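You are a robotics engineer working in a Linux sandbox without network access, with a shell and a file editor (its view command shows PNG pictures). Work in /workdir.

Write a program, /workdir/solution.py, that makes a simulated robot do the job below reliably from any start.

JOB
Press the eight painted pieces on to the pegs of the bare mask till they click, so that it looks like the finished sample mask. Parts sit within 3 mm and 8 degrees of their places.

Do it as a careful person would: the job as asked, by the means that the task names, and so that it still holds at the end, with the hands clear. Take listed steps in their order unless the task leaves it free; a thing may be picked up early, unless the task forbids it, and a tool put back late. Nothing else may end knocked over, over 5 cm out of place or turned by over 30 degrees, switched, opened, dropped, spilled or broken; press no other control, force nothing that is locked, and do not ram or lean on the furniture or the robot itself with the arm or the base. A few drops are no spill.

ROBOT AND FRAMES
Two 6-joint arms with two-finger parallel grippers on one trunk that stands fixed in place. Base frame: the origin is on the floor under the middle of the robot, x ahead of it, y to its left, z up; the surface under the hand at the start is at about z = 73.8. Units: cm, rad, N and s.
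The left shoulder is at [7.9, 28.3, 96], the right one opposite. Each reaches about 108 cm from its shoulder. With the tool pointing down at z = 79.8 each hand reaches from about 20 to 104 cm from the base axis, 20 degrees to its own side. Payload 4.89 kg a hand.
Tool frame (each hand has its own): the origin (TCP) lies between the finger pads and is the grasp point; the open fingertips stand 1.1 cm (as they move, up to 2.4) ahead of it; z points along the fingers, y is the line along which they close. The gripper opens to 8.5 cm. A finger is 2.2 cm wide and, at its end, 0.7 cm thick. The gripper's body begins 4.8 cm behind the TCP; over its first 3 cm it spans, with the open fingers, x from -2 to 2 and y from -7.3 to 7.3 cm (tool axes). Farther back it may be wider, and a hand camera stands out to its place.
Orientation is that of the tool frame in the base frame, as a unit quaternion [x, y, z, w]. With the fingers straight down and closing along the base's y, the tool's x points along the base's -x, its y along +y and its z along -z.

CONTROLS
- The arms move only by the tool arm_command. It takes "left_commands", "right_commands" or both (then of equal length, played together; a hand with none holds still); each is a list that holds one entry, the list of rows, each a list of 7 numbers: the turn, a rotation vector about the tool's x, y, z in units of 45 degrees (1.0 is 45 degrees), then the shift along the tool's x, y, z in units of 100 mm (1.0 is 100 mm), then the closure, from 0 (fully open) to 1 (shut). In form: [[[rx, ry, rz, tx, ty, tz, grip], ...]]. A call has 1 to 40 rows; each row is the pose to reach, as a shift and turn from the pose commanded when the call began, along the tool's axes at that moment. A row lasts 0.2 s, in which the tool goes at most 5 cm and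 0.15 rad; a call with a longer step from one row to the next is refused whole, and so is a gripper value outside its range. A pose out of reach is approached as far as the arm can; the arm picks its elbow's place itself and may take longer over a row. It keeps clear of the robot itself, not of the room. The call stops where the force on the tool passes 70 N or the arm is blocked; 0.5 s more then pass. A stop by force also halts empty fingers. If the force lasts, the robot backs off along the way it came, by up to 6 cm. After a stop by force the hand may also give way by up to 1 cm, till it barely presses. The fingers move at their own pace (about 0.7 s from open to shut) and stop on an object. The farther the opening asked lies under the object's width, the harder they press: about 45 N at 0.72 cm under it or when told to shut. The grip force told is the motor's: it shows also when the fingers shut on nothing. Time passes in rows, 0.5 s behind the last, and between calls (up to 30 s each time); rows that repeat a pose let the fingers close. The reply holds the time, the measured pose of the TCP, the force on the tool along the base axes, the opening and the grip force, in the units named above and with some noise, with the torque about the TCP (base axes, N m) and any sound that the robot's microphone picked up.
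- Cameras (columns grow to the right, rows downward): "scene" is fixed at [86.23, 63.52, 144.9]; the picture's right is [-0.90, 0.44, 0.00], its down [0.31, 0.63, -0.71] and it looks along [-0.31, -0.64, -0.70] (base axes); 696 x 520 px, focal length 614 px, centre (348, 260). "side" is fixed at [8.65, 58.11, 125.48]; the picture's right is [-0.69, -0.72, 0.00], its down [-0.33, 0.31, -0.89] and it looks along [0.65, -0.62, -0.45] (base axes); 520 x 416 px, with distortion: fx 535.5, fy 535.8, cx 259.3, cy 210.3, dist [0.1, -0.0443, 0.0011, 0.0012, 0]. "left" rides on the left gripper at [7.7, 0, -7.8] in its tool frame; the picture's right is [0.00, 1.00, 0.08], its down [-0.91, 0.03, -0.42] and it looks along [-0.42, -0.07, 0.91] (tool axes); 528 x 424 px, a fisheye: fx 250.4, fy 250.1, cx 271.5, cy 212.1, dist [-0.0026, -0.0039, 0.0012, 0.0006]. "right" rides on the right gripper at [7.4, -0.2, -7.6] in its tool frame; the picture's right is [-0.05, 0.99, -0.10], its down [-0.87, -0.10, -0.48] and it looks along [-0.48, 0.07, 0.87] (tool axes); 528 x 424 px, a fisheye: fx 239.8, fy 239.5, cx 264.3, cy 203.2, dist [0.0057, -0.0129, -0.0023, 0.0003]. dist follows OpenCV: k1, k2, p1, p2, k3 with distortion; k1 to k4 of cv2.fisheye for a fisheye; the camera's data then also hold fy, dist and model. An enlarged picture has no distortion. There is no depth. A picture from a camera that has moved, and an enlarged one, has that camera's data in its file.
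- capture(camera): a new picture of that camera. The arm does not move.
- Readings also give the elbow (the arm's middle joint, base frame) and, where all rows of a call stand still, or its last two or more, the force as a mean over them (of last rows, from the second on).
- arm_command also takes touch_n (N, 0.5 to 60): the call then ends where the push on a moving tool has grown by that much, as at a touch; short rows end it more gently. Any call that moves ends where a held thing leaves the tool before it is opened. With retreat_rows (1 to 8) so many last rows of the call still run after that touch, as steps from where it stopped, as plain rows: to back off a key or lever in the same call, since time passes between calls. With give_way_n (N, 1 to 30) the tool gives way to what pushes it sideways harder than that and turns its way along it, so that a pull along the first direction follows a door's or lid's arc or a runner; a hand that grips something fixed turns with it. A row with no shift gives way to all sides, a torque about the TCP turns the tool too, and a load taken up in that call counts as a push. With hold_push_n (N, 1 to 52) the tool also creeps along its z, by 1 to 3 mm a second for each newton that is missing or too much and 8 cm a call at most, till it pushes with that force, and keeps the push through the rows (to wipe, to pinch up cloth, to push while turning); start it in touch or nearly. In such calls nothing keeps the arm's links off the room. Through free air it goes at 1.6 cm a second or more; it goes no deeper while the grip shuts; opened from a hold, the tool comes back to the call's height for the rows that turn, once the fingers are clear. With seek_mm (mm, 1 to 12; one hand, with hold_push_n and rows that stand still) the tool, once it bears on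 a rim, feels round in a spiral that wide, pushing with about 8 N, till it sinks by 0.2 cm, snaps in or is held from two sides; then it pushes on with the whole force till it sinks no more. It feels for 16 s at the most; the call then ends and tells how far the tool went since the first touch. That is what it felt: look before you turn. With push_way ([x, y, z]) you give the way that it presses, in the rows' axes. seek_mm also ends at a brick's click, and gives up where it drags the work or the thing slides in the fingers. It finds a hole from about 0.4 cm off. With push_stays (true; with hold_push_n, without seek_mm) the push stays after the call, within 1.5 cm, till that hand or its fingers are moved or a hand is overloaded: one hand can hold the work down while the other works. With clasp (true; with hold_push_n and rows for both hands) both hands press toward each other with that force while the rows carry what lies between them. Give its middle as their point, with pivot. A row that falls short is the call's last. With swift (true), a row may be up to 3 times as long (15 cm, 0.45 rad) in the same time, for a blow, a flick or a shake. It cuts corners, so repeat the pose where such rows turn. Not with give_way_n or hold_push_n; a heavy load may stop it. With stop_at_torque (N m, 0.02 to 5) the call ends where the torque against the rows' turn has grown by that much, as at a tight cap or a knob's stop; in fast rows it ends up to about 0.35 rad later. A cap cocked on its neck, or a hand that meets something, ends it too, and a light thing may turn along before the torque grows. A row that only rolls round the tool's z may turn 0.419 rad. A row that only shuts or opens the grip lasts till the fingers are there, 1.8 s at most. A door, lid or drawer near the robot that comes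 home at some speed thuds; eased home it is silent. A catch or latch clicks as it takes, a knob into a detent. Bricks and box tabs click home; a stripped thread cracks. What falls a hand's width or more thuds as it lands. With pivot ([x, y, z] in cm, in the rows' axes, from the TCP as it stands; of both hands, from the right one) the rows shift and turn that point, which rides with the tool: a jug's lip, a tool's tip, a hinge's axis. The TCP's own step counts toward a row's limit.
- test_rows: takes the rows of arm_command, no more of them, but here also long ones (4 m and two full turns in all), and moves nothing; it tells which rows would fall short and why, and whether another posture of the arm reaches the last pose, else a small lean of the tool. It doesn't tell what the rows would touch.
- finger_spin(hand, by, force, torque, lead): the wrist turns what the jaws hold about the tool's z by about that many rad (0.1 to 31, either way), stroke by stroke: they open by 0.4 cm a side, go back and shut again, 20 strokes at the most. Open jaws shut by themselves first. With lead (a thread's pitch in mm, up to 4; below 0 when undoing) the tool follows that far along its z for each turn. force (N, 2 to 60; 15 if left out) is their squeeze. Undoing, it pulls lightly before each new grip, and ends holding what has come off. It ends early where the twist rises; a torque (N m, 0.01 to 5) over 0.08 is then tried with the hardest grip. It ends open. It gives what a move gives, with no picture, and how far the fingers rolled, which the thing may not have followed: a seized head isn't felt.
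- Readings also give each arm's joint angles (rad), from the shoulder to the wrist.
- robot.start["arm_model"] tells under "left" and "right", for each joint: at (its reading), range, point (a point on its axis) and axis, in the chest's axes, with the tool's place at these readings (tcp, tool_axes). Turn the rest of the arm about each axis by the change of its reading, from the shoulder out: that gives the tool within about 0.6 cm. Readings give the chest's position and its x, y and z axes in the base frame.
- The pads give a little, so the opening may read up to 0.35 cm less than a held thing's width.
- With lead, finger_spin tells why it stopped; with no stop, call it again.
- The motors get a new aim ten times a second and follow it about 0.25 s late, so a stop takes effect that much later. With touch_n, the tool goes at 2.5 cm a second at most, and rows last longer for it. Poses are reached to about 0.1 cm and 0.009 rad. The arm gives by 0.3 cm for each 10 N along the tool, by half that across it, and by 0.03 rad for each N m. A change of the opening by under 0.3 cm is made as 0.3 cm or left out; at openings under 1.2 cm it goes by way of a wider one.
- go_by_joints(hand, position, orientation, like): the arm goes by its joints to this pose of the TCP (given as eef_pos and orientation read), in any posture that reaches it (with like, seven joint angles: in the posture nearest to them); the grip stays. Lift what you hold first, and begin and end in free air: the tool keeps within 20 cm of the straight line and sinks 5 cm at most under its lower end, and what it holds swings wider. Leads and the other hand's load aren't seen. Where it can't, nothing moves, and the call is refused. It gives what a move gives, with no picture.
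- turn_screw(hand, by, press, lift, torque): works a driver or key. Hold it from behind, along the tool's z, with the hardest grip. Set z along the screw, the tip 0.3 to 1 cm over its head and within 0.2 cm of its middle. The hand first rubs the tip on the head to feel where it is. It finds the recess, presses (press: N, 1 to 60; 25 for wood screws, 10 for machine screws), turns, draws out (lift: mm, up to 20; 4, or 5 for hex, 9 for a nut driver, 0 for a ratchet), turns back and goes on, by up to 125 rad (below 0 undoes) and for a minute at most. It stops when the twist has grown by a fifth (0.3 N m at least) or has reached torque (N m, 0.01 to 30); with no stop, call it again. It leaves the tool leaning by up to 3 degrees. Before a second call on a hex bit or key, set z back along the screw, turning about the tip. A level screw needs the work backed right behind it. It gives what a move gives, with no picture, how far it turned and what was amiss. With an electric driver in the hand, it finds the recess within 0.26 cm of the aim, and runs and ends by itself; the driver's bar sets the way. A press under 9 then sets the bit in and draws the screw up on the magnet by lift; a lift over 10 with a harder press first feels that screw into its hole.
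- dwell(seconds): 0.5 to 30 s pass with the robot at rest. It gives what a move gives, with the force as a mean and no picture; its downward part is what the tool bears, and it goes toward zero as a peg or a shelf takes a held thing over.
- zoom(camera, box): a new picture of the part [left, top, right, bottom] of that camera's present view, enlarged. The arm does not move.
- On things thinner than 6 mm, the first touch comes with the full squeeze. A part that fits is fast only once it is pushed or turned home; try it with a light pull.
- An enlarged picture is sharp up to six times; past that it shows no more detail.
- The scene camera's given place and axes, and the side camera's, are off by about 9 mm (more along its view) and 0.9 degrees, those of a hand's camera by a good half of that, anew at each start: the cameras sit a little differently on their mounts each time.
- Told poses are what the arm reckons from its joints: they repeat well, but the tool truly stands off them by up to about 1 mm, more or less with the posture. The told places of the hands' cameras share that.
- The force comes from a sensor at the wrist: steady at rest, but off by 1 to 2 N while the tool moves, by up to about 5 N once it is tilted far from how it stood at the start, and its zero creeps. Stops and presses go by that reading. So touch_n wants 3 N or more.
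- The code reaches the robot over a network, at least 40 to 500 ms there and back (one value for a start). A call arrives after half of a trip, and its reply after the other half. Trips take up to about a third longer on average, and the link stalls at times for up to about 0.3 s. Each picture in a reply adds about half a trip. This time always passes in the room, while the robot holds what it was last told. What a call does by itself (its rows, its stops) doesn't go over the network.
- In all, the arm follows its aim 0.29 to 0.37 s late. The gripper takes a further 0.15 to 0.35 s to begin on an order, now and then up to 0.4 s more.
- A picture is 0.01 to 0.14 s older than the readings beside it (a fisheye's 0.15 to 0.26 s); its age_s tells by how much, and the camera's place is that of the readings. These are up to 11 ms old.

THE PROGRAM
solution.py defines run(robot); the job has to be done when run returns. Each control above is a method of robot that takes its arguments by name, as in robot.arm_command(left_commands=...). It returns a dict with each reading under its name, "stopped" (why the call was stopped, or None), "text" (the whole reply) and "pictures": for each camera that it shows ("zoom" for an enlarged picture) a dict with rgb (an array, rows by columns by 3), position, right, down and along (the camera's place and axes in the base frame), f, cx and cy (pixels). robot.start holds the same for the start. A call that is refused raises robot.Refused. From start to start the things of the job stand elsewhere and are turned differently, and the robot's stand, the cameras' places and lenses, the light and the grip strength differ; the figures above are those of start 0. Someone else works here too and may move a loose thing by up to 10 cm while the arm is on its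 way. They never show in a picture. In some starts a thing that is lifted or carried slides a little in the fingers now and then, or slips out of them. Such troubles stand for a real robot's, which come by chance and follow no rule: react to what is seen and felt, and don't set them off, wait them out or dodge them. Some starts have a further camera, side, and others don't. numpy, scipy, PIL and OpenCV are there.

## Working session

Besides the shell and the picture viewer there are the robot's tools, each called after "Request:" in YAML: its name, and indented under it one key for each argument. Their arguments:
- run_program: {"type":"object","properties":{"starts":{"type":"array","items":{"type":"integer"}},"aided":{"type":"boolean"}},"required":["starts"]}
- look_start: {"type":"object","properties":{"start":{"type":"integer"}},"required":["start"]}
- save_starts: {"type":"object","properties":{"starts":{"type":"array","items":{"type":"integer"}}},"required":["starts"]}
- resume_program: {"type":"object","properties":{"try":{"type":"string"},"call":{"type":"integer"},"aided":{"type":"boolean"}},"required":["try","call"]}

Start 0 reads:
time_s: 0.0
left_eef_pos: [55.58, 35.19, 103.19]
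left_orientation: [0.0, 1.0, 0.0, 0.0]
left_contact_force: [0.0, 0.0, 0.0]
left_ft_torque: [0.0, 0.0, 0.0]
left_finger_gap: 8.5
left_gripper_force: 0.1
left_joint angles: [-0.136, 0.014, 0.0, 1.843, 1.857, 1.571, -0.136]
left_elbow: [6.7, 41.42, 138.52]
right_eef_pos: [63.83, -25.94, 106.18]
right_orientation: [0.001, 1.0, 0.0, 0.001]
right_contact_force: [0.0, 0.0, 0.0]
right_ft_torque: [0.0, 0.0, 0.0]
right_finger_gap: 8.5
right_gripper_force: 0.2
right_joint angles: [0.045, 0.236, 0.0, 1.513, 1.749, 1.571, 0.047]
right_elbow: [15.89, -40.89, 137.3]
chest position: [0.01, 0.01, 96.0]
chest axes: [[1.0, -0.0005, 0.0], [0.0005, 1.0, 0.0], [0.0, 0.0, 1.0]]
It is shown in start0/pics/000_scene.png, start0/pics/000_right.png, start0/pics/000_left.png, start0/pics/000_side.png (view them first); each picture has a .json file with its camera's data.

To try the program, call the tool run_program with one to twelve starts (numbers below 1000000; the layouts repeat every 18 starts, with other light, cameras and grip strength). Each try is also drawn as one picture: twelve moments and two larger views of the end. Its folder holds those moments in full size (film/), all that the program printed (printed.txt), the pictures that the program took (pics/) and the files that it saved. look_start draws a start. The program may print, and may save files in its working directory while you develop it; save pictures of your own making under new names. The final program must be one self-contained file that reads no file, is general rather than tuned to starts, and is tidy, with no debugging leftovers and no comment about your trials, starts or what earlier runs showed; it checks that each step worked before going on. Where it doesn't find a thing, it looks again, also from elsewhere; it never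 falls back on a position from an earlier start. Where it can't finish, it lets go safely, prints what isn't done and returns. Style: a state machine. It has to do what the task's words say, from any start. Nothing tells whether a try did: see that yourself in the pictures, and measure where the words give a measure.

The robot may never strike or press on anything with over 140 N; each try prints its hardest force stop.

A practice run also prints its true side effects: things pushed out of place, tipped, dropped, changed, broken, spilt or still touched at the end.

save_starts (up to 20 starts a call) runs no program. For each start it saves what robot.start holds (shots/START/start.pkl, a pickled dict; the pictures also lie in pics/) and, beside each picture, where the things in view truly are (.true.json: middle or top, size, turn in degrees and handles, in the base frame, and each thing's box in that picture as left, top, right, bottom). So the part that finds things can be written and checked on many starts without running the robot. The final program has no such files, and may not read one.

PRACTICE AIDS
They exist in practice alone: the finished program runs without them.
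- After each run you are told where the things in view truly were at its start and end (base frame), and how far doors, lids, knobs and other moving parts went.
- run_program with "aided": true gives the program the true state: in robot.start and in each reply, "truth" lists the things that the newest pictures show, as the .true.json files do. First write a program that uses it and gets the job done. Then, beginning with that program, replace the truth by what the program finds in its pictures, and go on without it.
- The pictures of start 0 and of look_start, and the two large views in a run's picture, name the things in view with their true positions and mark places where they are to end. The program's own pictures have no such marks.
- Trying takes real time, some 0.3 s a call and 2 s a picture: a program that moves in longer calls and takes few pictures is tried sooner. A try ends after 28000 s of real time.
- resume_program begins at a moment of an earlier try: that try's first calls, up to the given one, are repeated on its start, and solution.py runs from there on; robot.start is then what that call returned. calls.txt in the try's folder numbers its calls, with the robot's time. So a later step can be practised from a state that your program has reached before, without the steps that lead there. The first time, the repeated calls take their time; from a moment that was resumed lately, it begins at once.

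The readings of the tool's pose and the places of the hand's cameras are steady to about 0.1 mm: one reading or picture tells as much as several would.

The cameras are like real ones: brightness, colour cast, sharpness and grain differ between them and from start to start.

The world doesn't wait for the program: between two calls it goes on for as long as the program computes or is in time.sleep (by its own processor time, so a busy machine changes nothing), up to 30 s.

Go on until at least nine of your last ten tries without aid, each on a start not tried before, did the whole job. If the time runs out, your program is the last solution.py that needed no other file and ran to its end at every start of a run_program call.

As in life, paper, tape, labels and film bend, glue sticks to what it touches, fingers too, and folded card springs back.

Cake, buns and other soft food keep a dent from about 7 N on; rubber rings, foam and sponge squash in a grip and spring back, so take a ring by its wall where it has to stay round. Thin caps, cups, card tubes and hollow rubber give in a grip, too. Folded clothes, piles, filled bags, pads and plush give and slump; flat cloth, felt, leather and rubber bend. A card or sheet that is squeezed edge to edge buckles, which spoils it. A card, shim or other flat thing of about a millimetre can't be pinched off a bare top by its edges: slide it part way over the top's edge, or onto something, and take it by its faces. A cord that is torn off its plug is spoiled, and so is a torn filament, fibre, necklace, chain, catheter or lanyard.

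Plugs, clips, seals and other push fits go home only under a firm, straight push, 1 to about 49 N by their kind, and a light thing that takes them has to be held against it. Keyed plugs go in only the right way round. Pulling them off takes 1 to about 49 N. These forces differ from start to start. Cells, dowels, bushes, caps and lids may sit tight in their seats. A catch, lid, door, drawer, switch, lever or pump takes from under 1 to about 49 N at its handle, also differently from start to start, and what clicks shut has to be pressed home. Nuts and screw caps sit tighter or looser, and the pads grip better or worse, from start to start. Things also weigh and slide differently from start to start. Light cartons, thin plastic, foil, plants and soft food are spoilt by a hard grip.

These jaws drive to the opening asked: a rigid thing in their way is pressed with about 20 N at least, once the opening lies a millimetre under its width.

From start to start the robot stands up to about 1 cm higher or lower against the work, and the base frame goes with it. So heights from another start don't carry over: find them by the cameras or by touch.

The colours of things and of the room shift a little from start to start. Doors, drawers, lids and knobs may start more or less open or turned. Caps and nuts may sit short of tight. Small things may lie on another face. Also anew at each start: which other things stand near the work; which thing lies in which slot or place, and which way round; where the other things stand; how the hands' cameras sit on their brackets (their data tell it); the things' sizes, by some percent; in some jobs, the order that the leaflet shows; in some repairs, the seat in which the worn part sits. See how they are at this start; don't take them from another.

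```bash
cd /workdir; ls -laR . | head -50; for f in start0/pics/*.json; do echo $f; cat $f; echo; done; nproc; free -g; python3 -c "import cv2, scipy, numpy; print(cv2.__version__, scipy.__version__, numpy.__version__)"; pip list 2>/dev/null
```

```text
.:
total 16
drwxr-xr-x  4 agent agent 4096 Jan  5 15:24 .
drwxr-xr-x 22 root  root  4096 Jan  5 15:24 ..
drwxr-xr-x  2 agent agent 4096 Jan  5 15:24 pics
drwxr-xr-x  3 agent agent 4096 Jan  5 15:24 start0

./pics:
total 8
drwxr-xr-x 2 agent agent 4096 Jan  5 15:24 .
drwxr-xr-x 4 agent agent 4096 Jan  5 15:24 ..

./start0:
total 12
drwxr-xr-x 3 agent agent 4096 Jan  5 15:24 .
drwxr-xr-x 4 agent agent 4096 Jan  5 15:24 ..
drwxr-xr-x 2 agent agent 4096 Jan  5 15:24 pics

./start0/pics:
total 1576
drwxr-xr-x 2 agent agent   4096 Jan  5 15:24 .
drwxr-xr-x 3 agent agent   4096 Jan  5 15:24 ..
-rw-r--r-- 1 agent agent    274 Jan  1  1970 000_left.json
-rw-r--r-- 1 agent agent 314815 Jan  1  1970 000_left.png
-rw-r--r-- 1 agent agent    272 Jan  1  1970 000_right.json
-rw-r--r-- 1 agent agent 297295 Jan  1  1970 000_right.png
-rw-r--r-- 1 agent agent    194 Jan  1  1970 000_scene.json
-rw-r--r-- 1 agent agent 611881 Jan  1  1970 000_scene.png
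-rw-r--r-- 1 agent agent    271 Jan  1  1970 000_side.json
-rw-r--r-- 1 agent agent 357363 Jan  1  1970 000_side.png
start0/pics/000_left.json
{"position": [47.86, 35.16, 111.02], "right": [-0.0011, 0.9971, -0.076], "down": [0.9093, 0.0326, 0.4149], "along": [0.4162, -0.0688, -0.9066], "f": 250.4, "cx": 271.5, "cy": 212.1, "fy": 250.1, "dist": [-0.0026, -0.0039, 0.0012, 0.0006], "model": "fisheye", "age_s": 0.178}
start0/pics/000_right.json
{"position": [56.39, -26.04, 113.84], "right": [0.0544, 0.9931, 0.1037], "down": [0.874, -0.0975, 0.476], "along": [0.4829, 0.0648, -0.8733], "f": 239.8, "cx": 264.3, "cy": 203.2, "fy": 239.5, "dist": [0.0057, -0.0129, -0.0023, 0.0003], "model": "fisheye", "age_s": 0.207}
start0/pics/000_scene.json
{"position": [86.23, 63.52, 144.9], "right": [-0.8969, 0.4423, 0.0], "down": [0.3117, 0.6319, -0.7096], "along": [-0.3139, -0.6364, -0.7046], "f": 614.2, "cx": 348.0, "cy": 260.0, "age_s": 0.11}
start0/pics/000_side.json
{"position": [8.65, 58.11, 125.48], "right": [-0.6906, -0.7232, 0.0], "down": [-0.3266, 0.3119, -0.8922], "along": [0.6453, -0.6162, -0.4516], "f": 535.5, "cx": 259.3, "cy": 210.3, "fy": 535.8, "dist": [0.1, -0.0443, 0.0011, 0.0012, 0], "model": "radial", "age_s": 0.084}
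2
               total        used        free      shared  buff/cache   available
Mem:               3           0           3           0           0           3
Swap:              0           0           0
4.12.0 1.16.1 2.3.5
```

View /workdir/start0/pics/000_scene.png

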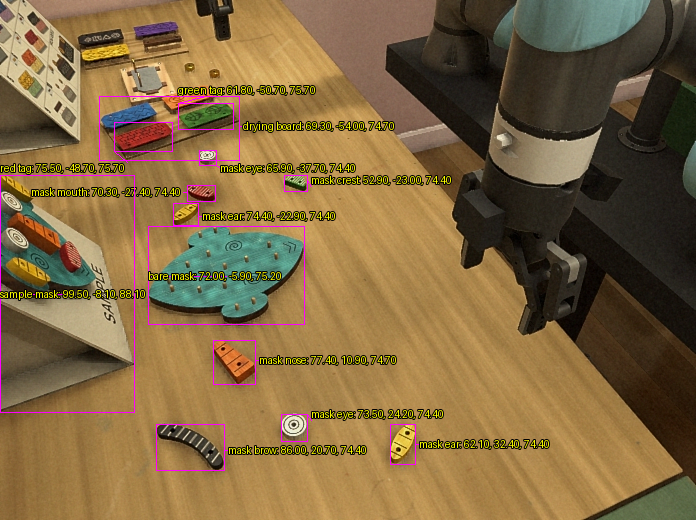

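View /workdir/start0/pics/000_right.png

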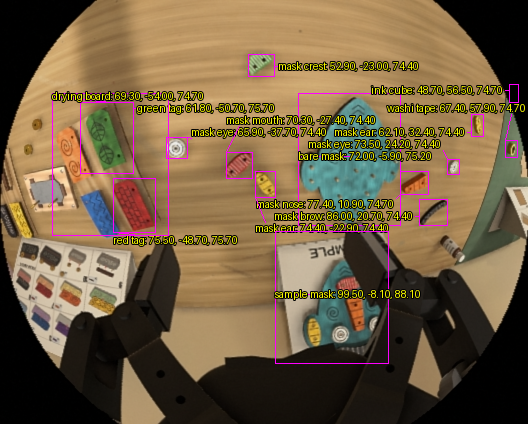

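View /workdir/start0/pics/000_left.png

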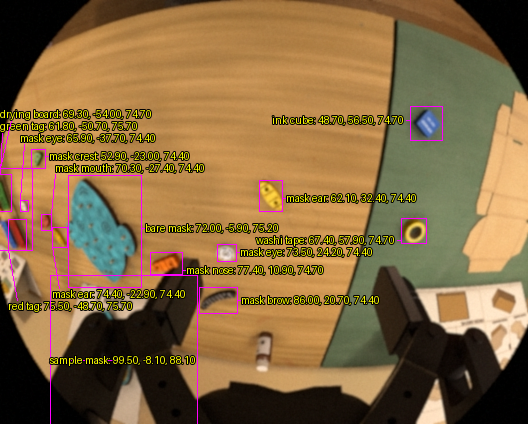

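View /workdir/start0/pics/000_side.png

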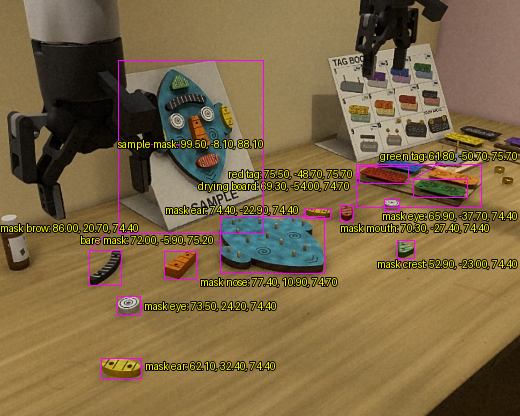

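Request:
save_starts:
  starts: [0,1,2,3,4,5,6,7,8,9,10,11,12,13,14,15,16,17,18,19]

```text
shots/0: start.pkl, pics/000_scene.true.json, pics/000_right.true.json, pics/000_left.true.json, pics/000_side.true.json
shots/1: start.pkl, pics/000_scene.true.json, pics/000_right.true.json, pics/000_left.true.json, pics/000_side.true.json
shots/2: start.pkl, pics/000_scene.true.json, pics/000_right.true.json, pics/000_left.true.json, pics/000_side.true.json
shots/3: start.pkl, pics/000_scene.true.json, pics/000_right.true.json, pics/000_left.true.json, pics/000_side.true.json
shots/4: start.pkl, pics/000_scene.true.json, pics/000_right.true.json, pics/000_left.true.json, pics/000_side.true.json
shots/5: start.pkl, pics/000_scene.true.json, pics/000_right.true.json, pics/000_left.true.json, pics/000_side.true.json
shots/6: start.pkl, pics/000_scene.true.json, pics/000_right.true.json, pics/000_left.true.json, pics/000_side.true.json
shots/7: start.pkl, pics/000_scene.true.json, pics/000_right.true.json, pics/000_left.true.json, pics/000_side.true.json
shots/8: start.pkl, pics/000_scene.true.json, pics/000_right.true.json, pics/000_left.true.json, pics/000_side.true.json
shots/9: start.pkl, pics/000_scene.true.json, pics/000_right.true.json, pics/000_left.true.json, pics/000_side.true.json
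shots/10: start.pkl, pics/000_scene.true.json, pics/000_right.true.json, pics/000_left.true.json, pics/000_side.true.json
shots/11: start.pkl, pics/000_scene.true.json, pics/000_right.true.json, pics/000_left.true.json, pics/000_side.true.json
shots/12: start.pkl, pics/000_scene.true.json, pics/000_right.true.json, pics/000_left.true.json, pics/000_side.true.json
shots/13: start.pkl, pics/000_scene.true.json, pics/000_right.true.json, pics/000_left.true.json, pics/000_side.true.json
shots/14: start.pkl, pics/000_scene.true.json, pics/000_right.true.json, pics/000_left.true.json, pics/000_side.true.json
shots/15: start.pkl, pics/000_scene.true.json, pics/000_right.true.json, pics/000_left.true.json, pics/000_side.true.json
shots/16: start.pkl, pics/000_scene.true.json, pics/000_right.true.json, pics/000_left.true.json, pics/000_side.true.json
shots/17: start.pkl, 
shots/18: start.pkl, pics/000_scene.true.json, pics/000_right.true.json, pics/000_left.true.json, pics/000_side.true.json
shots/19: start.pkl, pics/000_scene.true.json, pics/000_right.true.json, pics/000_left.true.json, pics/000_side.true.json
```

```bash
cd /workdir; ls -R shots/0 shots/17; cat shots/0/pics/000_scene.true.json; echo; python3 -c "
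import pickle
d=pickle.load(open('shots/0/start.pkl','rb'))
for k,v in d.items():
    if k=='pictures':
        for c,p in v.items(): print(c,{a:(b if a!='rgb' else b.shape) for a,b in p.items()})
    else: print(k,repr(v))
d=pickle.load(open('shots/17/start.pkl','rb'))
print(d.keys(), d['text'], d['pictures'].keys())
"
```

```text
shots/0:
pics
start.pkl

shots/0/pics:
000_left.json
000_left.png
000_left.true.json
000_right.json
000_right.png
000_right.true.json
000_scene.json
000_scene.png
000_scene.true.json
000_side.json
000_side.png
000_side.true.json

shots/17:
pics
start.pkl

shots/17/pics:
000_left.json
000_left.png
000_right.json
000_right.png
000_scene.json
000_scene.png
000_side.json
000_side.png
{"time_s": 0.0, "things": [{"name": "bare mask", "centre": [72.0, -5.9, 75.2], "size": [21.1, 25.8, 2.8], "yaw": -89.0, "tilt": 0, "foot_top_z": [73.8, 76.6], "box": [148, 226, 304, 324]}, {"name": "mask nose", "centre": [77.4, 10.9, 74.7], "size": [3.1, 6.6, 1.8], "yaw": -161.0, "tilt": 0, "foot_top_z": [73.8, 75.6], "box": [213, 340, 255, 384]}, {"name": "mask eye", "centre": [73.5, 24.2, 74.4], "size": [3.2, 3.2, 1.2], "yaw": 135.0, "tilt": 0, "foot_top_z": [73.8, 75.0], "box": [281, 414, 307, 441]}, {"name": "mask eye", "centre": [65.9, -37.7, 74.4], "size": [3.2, 3.2, 1.2], "yaw": -101.0, "tilt": 0, "foot_top_z": [73.8, 75.0], "box": [199, 150, 216, 165]}, {"name": "mask brow", "centre": [86.0, 20.7, 74.4], "size": [10.1, 2.6, 1.2], "yaw": 125.0, "tilt": 0, "foot_top_z": [73.8, 75.0], "box": [156, 424, 224, 470]}, {"name": "mask mouth", "centre": [70.3, -27.4, 74.4], "size": [5.6, 2.6, 1.2], "yaw": 128.0, "tilt": 0, "foot_top_z": [73.8, 75.0], "box": [187, 185, 215, 201]}, {"name": "mask ear", "centre": [62.1, 32.4, 74.4], "size": [2.2, 5.4, 1.2], "yaw": 125.0,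 "tilt": 0, "foot_top_z": [73.8, 75.0], "box": [390, 424, 415, 464]}, {"name": "mask ear", "centre": [74.4, -22.9, 74.4], "size": [2.2, 5.4, 1.2], "yaw": 118.0, "tilt": 0, "foot_top_z": [73.8, 75.0], "box": [173, 203, 198, 225]}, {"name": "mask crest", "centre": [52.9, -23.0, 74.4], "size": [4.4, 2.9, 1.2], "yaw": 125.0, "tilt": 0, "foot_top_z": [73.8, 75.0], "box": [284, 175, 307, 191]}, {"name": "ink cube", "centre": [48.7, 56.5, 74.7], "size": [3.3, 3.3, 1.8], "yaw": -129.0, "tilt": 0, "foot_top_z": [73.8, 75.5]}, {"name": "washi tape", "centre": [67.4, 57.9, 74.7], "size": [4.0, 4.0, 1.9], "yaw": -45.0, "tilt": 0, "foot_top_z": [73.8, 75.7]}, {"name": "green tag", "centre": [61.8, -50.7, 75.7], "size": [10.7, 5.3, 0.2], "yaw": 9.0, "tilt": 0, "foot_top_z": [75.6, 75.8], "box": [178, 103, 233, 129]}, {"name": "red tag", "centre": [75.5, -48.7, 75.7], "size": [10.7, 5.3, 0.2], "yaw": 9.0, "tilt": 0, "foot_top_z": [75.6, 75.8], "box": [114, 122, 172, 151]}, {"name": "drying board", "centre": [69.3, -54.0, 74.7], "size": [15.8, 24.7, 1.8], "yaw": -81.0, "tilt": 0, "foot_top_z": [73.8, 75.6], "box": [99, 96, 239, 160]}, {"name": "sample mask", "centre": [99.5, -8.1, 88.1], "size": [26.2, 19.6, 28.5], "yaw": -91.0, "tilt": 0, "foot_top_z": [73.8, 102.3], "box": [0, 175, 134, 412]}]}
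stopped None
text 'time_s: 0.0\nleft_eef_pos: [55.58, 35.19, 103.19]\nleft_orientation: [0.0, 1.0, 0.0, 0.0]\nleft_contact_force: [0.0, 0.0, 0.0]\nleft_ft_torque: [0.0, 0.0, 0.0]\nleft_finger_gap: 8.5\nleft_gripper_force: 0.1\nleft_joint angles: [-0.136, 0.014, 0.0, 1.843, 1.857, 1.571, -0.136]\nleft_elbow: [6.7, 41.42, 138.52]\nright_eef_pos: [63.83, -25.94, 106.18]\nright_orientation: [0.001, 1.0, 0.0, 0.001]\nright_contact_force: [0.0, 0.0, 0.0]\nright_ft_torque: [0.0, 0.0, 0.0]\nright_finger_gap: 8.5\nright_gripper_force: 0.2\nright_joint angles: [0.045, 0.236, 0.0, 1.513, 1.749, 1.571, 0.047]\nright_elbow: [15.89, -40.89, 137.3]\nchest position: [0.01, 0.01, 96.0]\nchest axes: [[1.0, -0.0005, 0.0], [0.0005, 1.0, 0.0], [0.0, 0.0, 1.0]]'
time_s 0.0
left_eef_pos [55.58, 35.19, 103.19]
left_orientation [0.0, 1.0, 0.0, 0.0]
left_contact_force [0.0, 0.0, 0.0]
left_ft_torque [0.0, 0.0, 0.0]
left_finger_gap 8.5
left_gripper_force 0.1
left_joint angles [-0.136, 0.014, 0.0, 1.843, 1.857, 1.571, -0.136]
left_elbow [6.7, 41.42, 138.52]
right_eef_pos [63.83, -25.94, 106.18]
right_orientation [0.001, 1.0, 0.0, 0.001]
right_contact_force [0.0, 0.0, 0.0]
right_ft_torque [0.0, 0.0, 0.0]
right_finger_gap 8.5
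right_gripper_force 0.2
right_joint angles [0.045, 0.236, 0.0, 1.513, 1.749, 1.571, 0.047]
right_elbow [15.89, -40.89, 137.3]
chest position [0.01, 0.01, 96.0]
chest axes [[1.0, -0.0005, 0.0], [0.0005, 1.0, 0.0], [0.0, 0.0, 1.0]]
scene {'position': array([ 86.23,  63.52, 144.9 ]), 'right': array([-0.8969,  0.4423,  0.    ]), 'down': array([ 0.3117,  0.6319, -0.7096]), 'along': array([-0.3139, -0.6364, -0.7046]), 'f': 614.2, 'cx': 348.0, 'cy': 260.0, 'age_s': 0.11, 'rgb': (520, 696, 3)}
right {'position': array([ 56.39, -26.04, 113.84]), 'right': array([0.0544, 0.9931, 0.1037]), 'down': array([ 0.874 , -0.0975,  0.476 ]), 'along': array([ 0.4829,  0.0648, -0.8733]), 'f': 239.8, 'cx': 264.3, 'cy': 203.2, 'fy': 239.5, 'dist': array([ 0.0057, -0.0129, -0.0023,  0.0003]), 'model': 'fisheye', 'age_s': 0.207, 'rgb': (424, 528, 3)}
left {'position': array([ 47.86,  35.16, 111.02]), 'right': array([-0.0011,  0.9971, -0.076 ]), 'down': array([0.9093, 0.0326, 0.4149]), 'along': array([ 0.4162, -0.0688, -0.9066]), 'f': 250.4, 'cx': 271.5, 'cy': 212.1, 'fy': 250.1, 'dist': array([-0.0026, -0.0039,  0.0012,  0.0006]), 'model': 'fisheye', 'age_s': 0.178, 'rgb': (424, 528, 3)}
side {'position': array([  8.65,  58.11, 125.48]), 'right': array([-0.6906, -0.7232,  0.    ]), 'down': array([-0.3266,  0.3119, -0.8922]), 'along': array([ 0.6453, -0.6162, -0.4516]), 'f': 535.5, 'cx': 259.3, 'cy': 210.3, 'fy': 535.8, 'dist': array([ 0.1   , -0.0443,  0.0011,  0.0012,  0.    ]), 'model': 'radial', 'age_s': 0.084, 'rgb': (416, 520, 3)}
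arm_model {'left': {'at': [-0.13526, 0.01414, 0.0, 1.84307, 1.85703, 1.57027, -0.13561], 'range': [[-2.96706, 2.96706], [-1.65806, 1.95477], [0.0, 0.0], [0.03491, 2.86234], [-1.15192, 4.76475], [-2.96706, 2.96706], [-3.05433, 3.05433]], 'point': [[6.0, 42.0, 0.0], [7.86, 28.33, 0.0], [7.86, 28.33, 0.0], [6.69, 41.39, 42.5], [43.95, 46.46, 31.42], [45.66, 33.88, 31.42], [55.57, 35.22, 21.42]], 'axis': [[0.0, 0.0, -1.0], [-0.1349, 0.9909, 0.0], [0.0, 0.0, 0.0], [-0.1349, 0.9909, 0.0], [0.1349, -0.9909, 0.0], [0.9909, 0.1349, -0.0002], [0.0002, 0.0005, 1.0]], 'slides': [False, False, False, False, False, False, False], 'tcp': [55.57, 35.21, 7.21], 'tool_axes': [[-1.0, 0.0003, 0.0002], [0.0003, 1.0, -0.0005], [-0.0002, -0.0005, -1.0]]}, 'right': {'at': [0.04608, 0.23579, 0.0, 1.51268, 1.74952, 1.57045, 0.04643], 'range': [[-2.96706, 2.96706], [-1.65806, 1.95477], [0.0, 0.0], [0.03491, 2.86234], [-1.15192, 4.76475], [-2.96706, 2.96706], [-3.05433, 3.05433]], 'point': [[6.0, -42.0, 0.0], [5.37, -28.21, 0.0], [5.37, -28.21, 0.0], [15.88, -40.84, 41.32], [54.43, -39.07, 34.4], [53.84, -26.38, 34.4], [63.84, -25.92, 24.41]], 'axis': [[0.0, 0.0, 1.0], [-0.046, 0.9989, 0.0], [0.0, 0.0, 0.0], [-0.046, 0.9989, 0.0], [0.046, -0.9989, 0.0], [-0.9989, -0.046, -0.001], [0.001, 0.0003, -1.0]], 'slides': [False, False, False, False, False, False, False], 'tcp': [63.85, -25.91, 10.2], 'tool_axes': [[-1.0, 0.0004, -0.001], [0.0004, 1.0, 0.0003], [0.001, 0.0003, -1.0]]}}
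dict_keys(['stopped', 'text', 'time_s', 'left_eef_pos', 'left_orientation', 'left_contact_force', 'left_ft_torque', 'left_finger_gap', 'left_gripper_force', 'left_joint angles', 'left_elbow', 'right_eef_pos', 'right_orientation', 'right_contact_force', 'right_ft_torque', 'right_finger_gap', 'right_gripper_force', 'right_joint angles', 'right_elbow', 'chest position', 'chest axes', 'pictures', 'arm_model']) time_s: 0.0
left_eef_pos: [57.46, 15.4, 99.02]
left_orientation: [0.0, 1.0, 0.001, -0.001]
left_contact_force: [0.0, 0.0, 0.0]
left_ft_torque: [0.0, 0.0, 0.0]
left_finger_gap: 8.52
left_gripper_force: 0.0
left_joint angles: [0.244, 0.234, 0.0, 1.705, 1.939, 1.573, 0.244]
left_elbow: [15.42, 38.92, 137.29]
right_eef_pos: [64.45, -28.75, 102.51]
right_orientation: [-0.001, 1.0, -0.001, 0.0]
right_contact_force: [0.0, 0.0, 0.0]
right_ft_torque: [0.0, 0.0, 0.0]
right_finger_gap: 8.52
right_gripper_force: 0.0
right_joint angles: [-0.002, 0.251, 0.0, 1.588, 1.841, 1.573, -0.003]
right_elbow: [16.58, -41.3, 137.2]
chest position: [0.01, 0.01, 96.0]
chest axes: [[1.0, 0.0, 0.0], [0.0, 1.0, 0.0], [0.0, 0.0, 1.0]] dict_keys(['scene', 'right', 'left', 'side'])
```

```bash
cd /workdir; mkdir -p tools tmp; cat > tools/mont.py <<'E'
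import sys,cv2,numpy as np
def mont(ims,cols,out,labels=None,scale=1):
    h=max(i.shape[0] for i in ims); w=max(i.shape[1] for i in ims)
    rows=(len(ims)+cols-1)//cols
    M=np.zeros((rows*h,cols*w,3),np.uint8)
    for k,i in enumerate(ims):
        if i.ndim==2: i=cv2.cvtColor(i,cv2.COLOR_GRAY2BGR)
        i=i.copy()
        if labels: cv2.putText(i,str(labels[k]),(5,18),0,0.55,(255,255,255),2)
        r,c=divmod(k,cols); M[r*h:r*h+i.shape[0],c*w:c*w+i.shape[1]]=i
    if scale!=1: M=cv2.resize(M,None,fx=scale,fy=scale,interpolation=cv2.INTER_AREA if scale<1 else cv2.INTER_CUBIC)
    cv2.imwrite(out,M)
if __name__=='__main__':
    mont([cv2.imread(f) for f in sys.argv[4:]],int(sys.argv[2]),sys.argv[1],[f[-26:] for f in sys.argv[4:]],float(sys.argv[3]))
E
python3 tools/mont.py tmp/a.png 3 0.8 shots/{1,2,3,4,5,6,7,8,9}/pics/000_scene.png
python3 tools/mont.py tmp/b.png 3 0.8 shots/{10,11,12,13,14,15,16,17,18}/pics/000_scene.png
python3 - <<'E'
import json,glob,pickle
for s in range(20):
    f=f'/workdir/shots/{s}/pics/000_scene.true.json'
    try: t=json.load(open(f))
    except: continue
    d=pickle.load(open(f'/workdir/shots/{s}/start.pkl','rb'))
    print('==',s,d['left_eef_pos'],d['right_eef_pos'],d['pictures']['scene']['position'],d['chest position'])
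    if s<3:
      for x in t['things']:
        print('  ',x['name'],x['centre'],x['size'],x['yaw'],x['tilt'],x['foot_top_z'])
    else:
      print('  ',' | '.join(f"{x['name'].replace('mask ','')} {x['centre'][0]:.0f},{x['centre'][1]:.0f}"+(f" {x['size']} {x['yaw']} z{x['foot_top_z'][0]}" if x['name'] in('bare mask',) else '')+(f" TILT{x['tilt']}" if x['tilt'] else '') for x in t['things'] if 'mask' in x['name']))
E
```

```text
== 0 [55.58, 35.19, 103.19] [63.83, -25.94, 106.18] [ 86.23  63.52 144.9 ] [0.01, 0.01, 96.0]
   bare mask [72.0, -5.9, 75.2] [21.1, 25.8, 2.8] -89.0 0 [73.8, 76.6]
   mask nose [77.4, 10.9, 74.7] [3.1, 6.6, 1.8] -161.0 0 [73.8, 75.6]
   mask eye [73.5, 24.2, 74.4] [3.2, 3.2, 1.2] 135.0 0 [73.8, 75.0]
   mask eye [65.9, -37.7, 74.4] [3.2, 3.2, 1.2] -101.0 0 [73.8, 75.0]
   mask brow [86.0, 20.7, 74.4] [10.1, 2.6, 1.2] 125.0 0 [73.8, 75.0]
   mask mouth [70.3, -27.4, 74.4] [5.6, 2.6, 1.2] 128.0 0 [73.8, 75.0]
   mask ear [62.1, 32.4, 74.4] [2.2, 5.4, 1.2] 125.0 0 [73.8, 75.0]
   mask ear [74.4, -22.9, 74.4] [2.2, 5.4, 1.2] 118.0 0 [73.8, 75.0]
   mask crest [52.9, -23.0, 74.4] [4.4, 2.9, 1.2] 125.0 0 [73.8, 75.0]
   ink cube [48.7, 56.5, 74.7] [3.3, 3.3, 1.8] -129.0 0 [73.8, 75.5]
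   washi tape [67.4, 57.9, 74.7] [4.0, 4.0, 1.9] -45.0 0 [73.8, 75.7]
   green tag [61.8, -50.7, 75.7] [10.7, 5.3, 0.2] 9.0 0 [75.6, 75.8]
   red tag [75.5, -48.7, 75.7] [10.7, 5.3, 0.2] 9.0 0 [75.6, 75.8]
   drying board [69.3, -54.0, 74.7] [15.8, 24.7, 1.8] -81.0 0 [73.8, 75.6]
   sample mask [99.5, -8.1, 88.1] [26.2, 19.6, 28.5] -91.0 0 [73.8, 102.3]
== 1 [70.09, 28.34, 99.83] [53.61, -31.6, 103.32] [ 77.28  75.43 136.92] [-0.01, 0.0, 96.0]
   bare mask [84.4, -2.2, 74.8] [19.9, 24.2, 2.6] -117.0 0 [73.5, 76.1]
   mask nose [84.3, 17.4, 74.3] [2.9, 6.2, 1.7] -45.0 0 [73.5, 75.2]
   mask eye [71.4, 23.2, 74.0] [3.0, 3.0, 1.1] 163.0 0 [73.5, 74.6]
   mask eye [60.9, 20.0, 74.0] [3.0, 3.0, 1.1] 88.0 0 [73.5, 74.6]
   mask brow [95.5, -30.5, 74.0] [9.5, 2.4, 1.1] -17.0 0 [73.5, 74.6]
   mask mouth [74.8, 20.1, 74.0] [5.3, 2.5, 1.1] 44.0 0 [73.5, 74.6]
   mask ear [53.8, -18.3, 74.0] [2.1, 5.1, 1.1] 104.0 0 [73.5, 74.6]
   mask ear [74.1, -32.4, 74.0] [2.1, 5.1, 1.1] 42.0 0 [73.5, 74.6]
   mask crest [77.0, -23.9, 74.0] [4.1, 2.7, 1.1] -81.0 0 [73.5, 74.6]
   glue bottle [76.6, 41.5, 82.2] [6.6, 4.2, 17.5] 77.0 0 [73.5, 91.0]
   green tag [67.6, -40.4, 75.3] [10.4, 5.2, 0.2] -29.0 0 [75.2, 75.4]
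   orange tag [63.5, -47.9, 75.3] [10.4, 5.2, 0.2] -29.0 0 [75.2, 75.4]
   brown paint bottle [65.5, -11.2, 78.4] [3.5, 3.5, 9.8] 149.0 0 [73.5, 83.3]
   drying board [71.4, -47.4, 74.3] [15.4, 24.1, 1.7] -119.0 0 [73.5, 75.2]
   washi tape [81.6, 56.9, 74.5] [4.5, 4.5, 2.2] -139.0 180 [73.5, 75.6]
   thumb nut [57.5, -58.9, 74.1] [2.4, 2.4, 1.3] -114.0 0 [73.5, 74.8]
== 2 [58.54, 40.3, 107.95] [55.68, -6.32, 107.49] [ 12.06  79.76 137.81] [0.0, -0.01, 95.99]
   bare mask [56.3, 18.4, 75.2] [22.5, 27.4, 3.0] -138.0 0 [73.7, 76.7]
   mask nose [79.6, 28.5, 74.7] [3.3, 7.1, 1.9] 137.0 0 [73.7, 75.7]
   mask eye [85.5, -13.3, 74.4] [3.4, 3.4, 1.3] 57.0 0 [73.7, 75.0]
   mask eye [63.4, -0.2, 74.4] [3.4, 3.4, 1.3] -15.0 0 [73.7, 75.0]
   mask brow [47.8, 51.6, 74.4] [10.7, 2.7, 1.3] 155.0 0 [73.7, 75.0]
   mask mouth [63.4, 47.0, 74.4] [6.0, 2.8, 1.3] -139.0 0 [73.7, 75.0]
   mask ear [69.9, -10.3, 74.4] [2.4, 5.8, 1.3] 146.0 0 [73.7, 75.0]
   mask ear [80.7, 5.8, 74.4] [2.4, 5.8, 1.3] -164.0 0 [73.7, 75.0]
   mask crest [71.9, 35.6, 74.4] [4.7, 3.1, 1.3] -64.0 0 [73.7, 75.0]
   green tag [79.5, -24.2, 75.6] [10.5, 5.3, 0.2] 8.0 0 [75.5, 75.7]
== 3 [59.75, 47.92, 101.07] [55.15, -9.92, 107.18] [ 68.86 -53.33 141.8 ] [0.0, -0.0, 95.99]
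   bare mask 73,17 [22.0, 26.8, 2.9] -86.0 z74.2 | nose 92,17 | eye 68,-10 | eye 77,42 | brow 86,47 | mouth 83,-5 | ear 66,44 | ear 78,4 | crest 103,1
== 4 [66.58, 40.9, 102.83] [64.02, -13.98, 99.29] [108.15 -40.24 182.39] [-0.01, 0.0, 96.01]
   bare mask 61,11 [21.7, 26.4, 2.9] 107.0 z73.4 | nose 81,17 | eye 81,9 | eye 93,7 | brow 60,47 | mouth 76,39 | ear 83,27 | ear 52,31 | crest 76,-7
== 5 [58.04, 24.05, 106.06] [60.35, -22.43, 105.7] [ 93.25  53.63 155.59] [0.0, 0.0, 96.01]
   bare mask 77,-1 [19.9, 24.2, 2.7] -85.0 z73.6 | nose 70,-23 | eye 86,-24 | eye 58,24 | brow 99,22 | mouth 92,14 | ear 76,31 | ear 81,-30 | crest 58,-30
== 6 [57.46, 29.96, 101.94] [61.49, -16.76, 100.79] [ 35.23  97.97 161.75] [-0.02, -0.0, 96.01]
   bare mask 79,5 [19.4, 23.7, 2.6] -83.0 z73.7 | nose 93,27 | eye 77,-29 | eye 81,-13 | brow 73,40 | mouth 54,-14 | ear 80,25 | ear 69,28 | crest 55,6
== 7 [51.66, 21.76, 105.67] [65.32, -23.6, 104.66] [ 63.76 -71.58 142.81] [0.01, -0.0, 96.0]
   bare mask 79,5 [20.8, 25.4, 2.8] -73.0 z74.9 | nose 72,-28 | eye 91,-11 | eye 81,37 | brow 78,-21 | mouth 63,28 | ear 55,4 | ear 81,20 | crest 74,30
== 8 [62.48, 13.9, 107.37] [70.03, -39.27, 100.25] [ 32.42 -43.42 162.7 ] [-0.01, -0.0, 96.01]
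   bare mask 66,1 [22.2, 27.0, 3.0] 102.0 z73.1 | nose 90,-7 | eye 88,-16 | eye 106,14 | brow 82,-8 | mouth 76,20 | ear 89,10 | ear 72,-22 | crest 56,-23
== 9 [62.99, 38.41, 103.71] [55.72, -6.15, 103.13] [ 57.37 -65.76 150.66] [0.01, 0.01, 96.0]
   bare mask 70,6 [21.9, 26.6, 2.9] 105.0 z73.3 | nose 74,-12 | eye 90,-13 | eye 63,33 | brow 78,31 | mouth 93,-25 | ear 58,24 | ear 69,-19 | crest 41,30
== 10 [54.29, 13.95, 105.53] [50.43, -37.94, 100.63] [ 90.16 -72.41 145.45] [-0.01, -0.0, 96.0]
   bare mask 79,-11 [21.2, 25.9, 2.8] -86.0 z74.2 | nose 75,9 | eye 68,9 | eye 69,-28 | brow 73,-42 | mouth 70,16 | ear 87,11 | ear 51,-22 | crest 88,-28
== 11 [52.57, 28.41, 107.78] [53.21, -17.6, 101.34] [ 81.11  65.14 160.7 ] [0.02, -0.0, 96.0]
   bare mask 58,13 [19.8, 24.2, 2.6] -60.0 z74.4 | nose 77,20 | eye 83,5 | eye 90,37 | brow 60,-7 | mouth 69,39 | ear 78,30 | ear 91,43 | crest 72,-5
== 12 [66.07, 40.26, 107.0] [53.06, -18.05, 107.0] [ 99.23 -51.44 148.58] [-0.01, -0.02, 96.0]
   bare mask 61,10 [20.9, 25.5, 2.8] 107.0 z73.5 | nose 74,-5 | eye 97,-12 | eye 84,13 | brow 43,40 | mouth 76,33 | ear 73,-13 | ear 68,-20 | crest 80,-0 | sample mask 98,16
== 13 [55.47, 41.28, 101.62] [55.17, -9.98, 100.85] [ 60.21 -55.41 148.69] [-0.01, 0.0, 96.0]
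   bare mask 79,14 [19.9, 24.2, 2.7] -87.0 z74.5 | nose 70,35 | eye 62,-6 | eye 62,-12 | brow 82,-10 | mouth 100,38 | ear 77,43 | ear 79,-21 | crest 58,19
== 14 [56.01, 24.54, 100.51] [62.84, -25.52, 103.92] [ -8.59 -67.75 148.45] [-0.01, 0.01, 95.99]
   bare mask 72,2 [19.7, 24.0, 2.6] -126.0 z73.8 | nose 82,27 | eye 68,-29 | eye 67,40 | brow 67,27 | mouth 56,24 | ear 75,-18 | ear 61,-18 | crest 85,-18
== 15 [55.38, 34.92, 103.5] [55.28, -9.27, 108.01] [ 35.41 -81.39 153.94] [0.01, -0.01, 95.99]
   bare mask 61,12 [20.5, 25.0, 2.7] -97.0 z73.9 | nose 59,48 | eye 90,4 | eye 81,-7 | brow 87,13 | mouth 83,33 | ear 87,46 | ear 83,23 | crest 77,-14
== 16 [64.7, 39.26, 108.05] [61.83, -15.22, 106.96] [ 89.55  77.62 145.34] [0.0, 0.01, 96.0]
   bare mask 74,9 [20.3, 24.8, 2.7] -68.0 z74.9 | nose 67,-22 | eye 96,28 | eye 65,40 | brow 58,39 | mouth 66,-7 | ear 85,39 | ear 90,-17 | crest 82,-7
== 18 [55.82, 34.17, 108.09] [54.67, -12.35, 101.26] [ 10.29 -58.9  133.51] [0.01, 0.0, 96.01]
   bare mask 72,-6 [21.1, 25.8, 2.8] -89.0 z73.8 | nose 77,11 | eye 74,24 | eye 66,-38 | brow 86,21 | mouth 70,-27 | ear 62,32 | ear 74,-23 | crest 53,-23
== 19 [57.2, 16.91, 108.02] [63.49, -30.66, 103.08] [ 72.44  73.39 137.4 ] [0.0, 0.01, 96.0]
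   bare mask 84,-2 [19.9, 24.2, 2.6] -117.0 z73.5 | nose 84,17 | eye 71,23 | eye 61,20 | brow 96,-30 | mouth 75,20 | ear 54,-18 | ear 74,-32 | crest 77,-24
```

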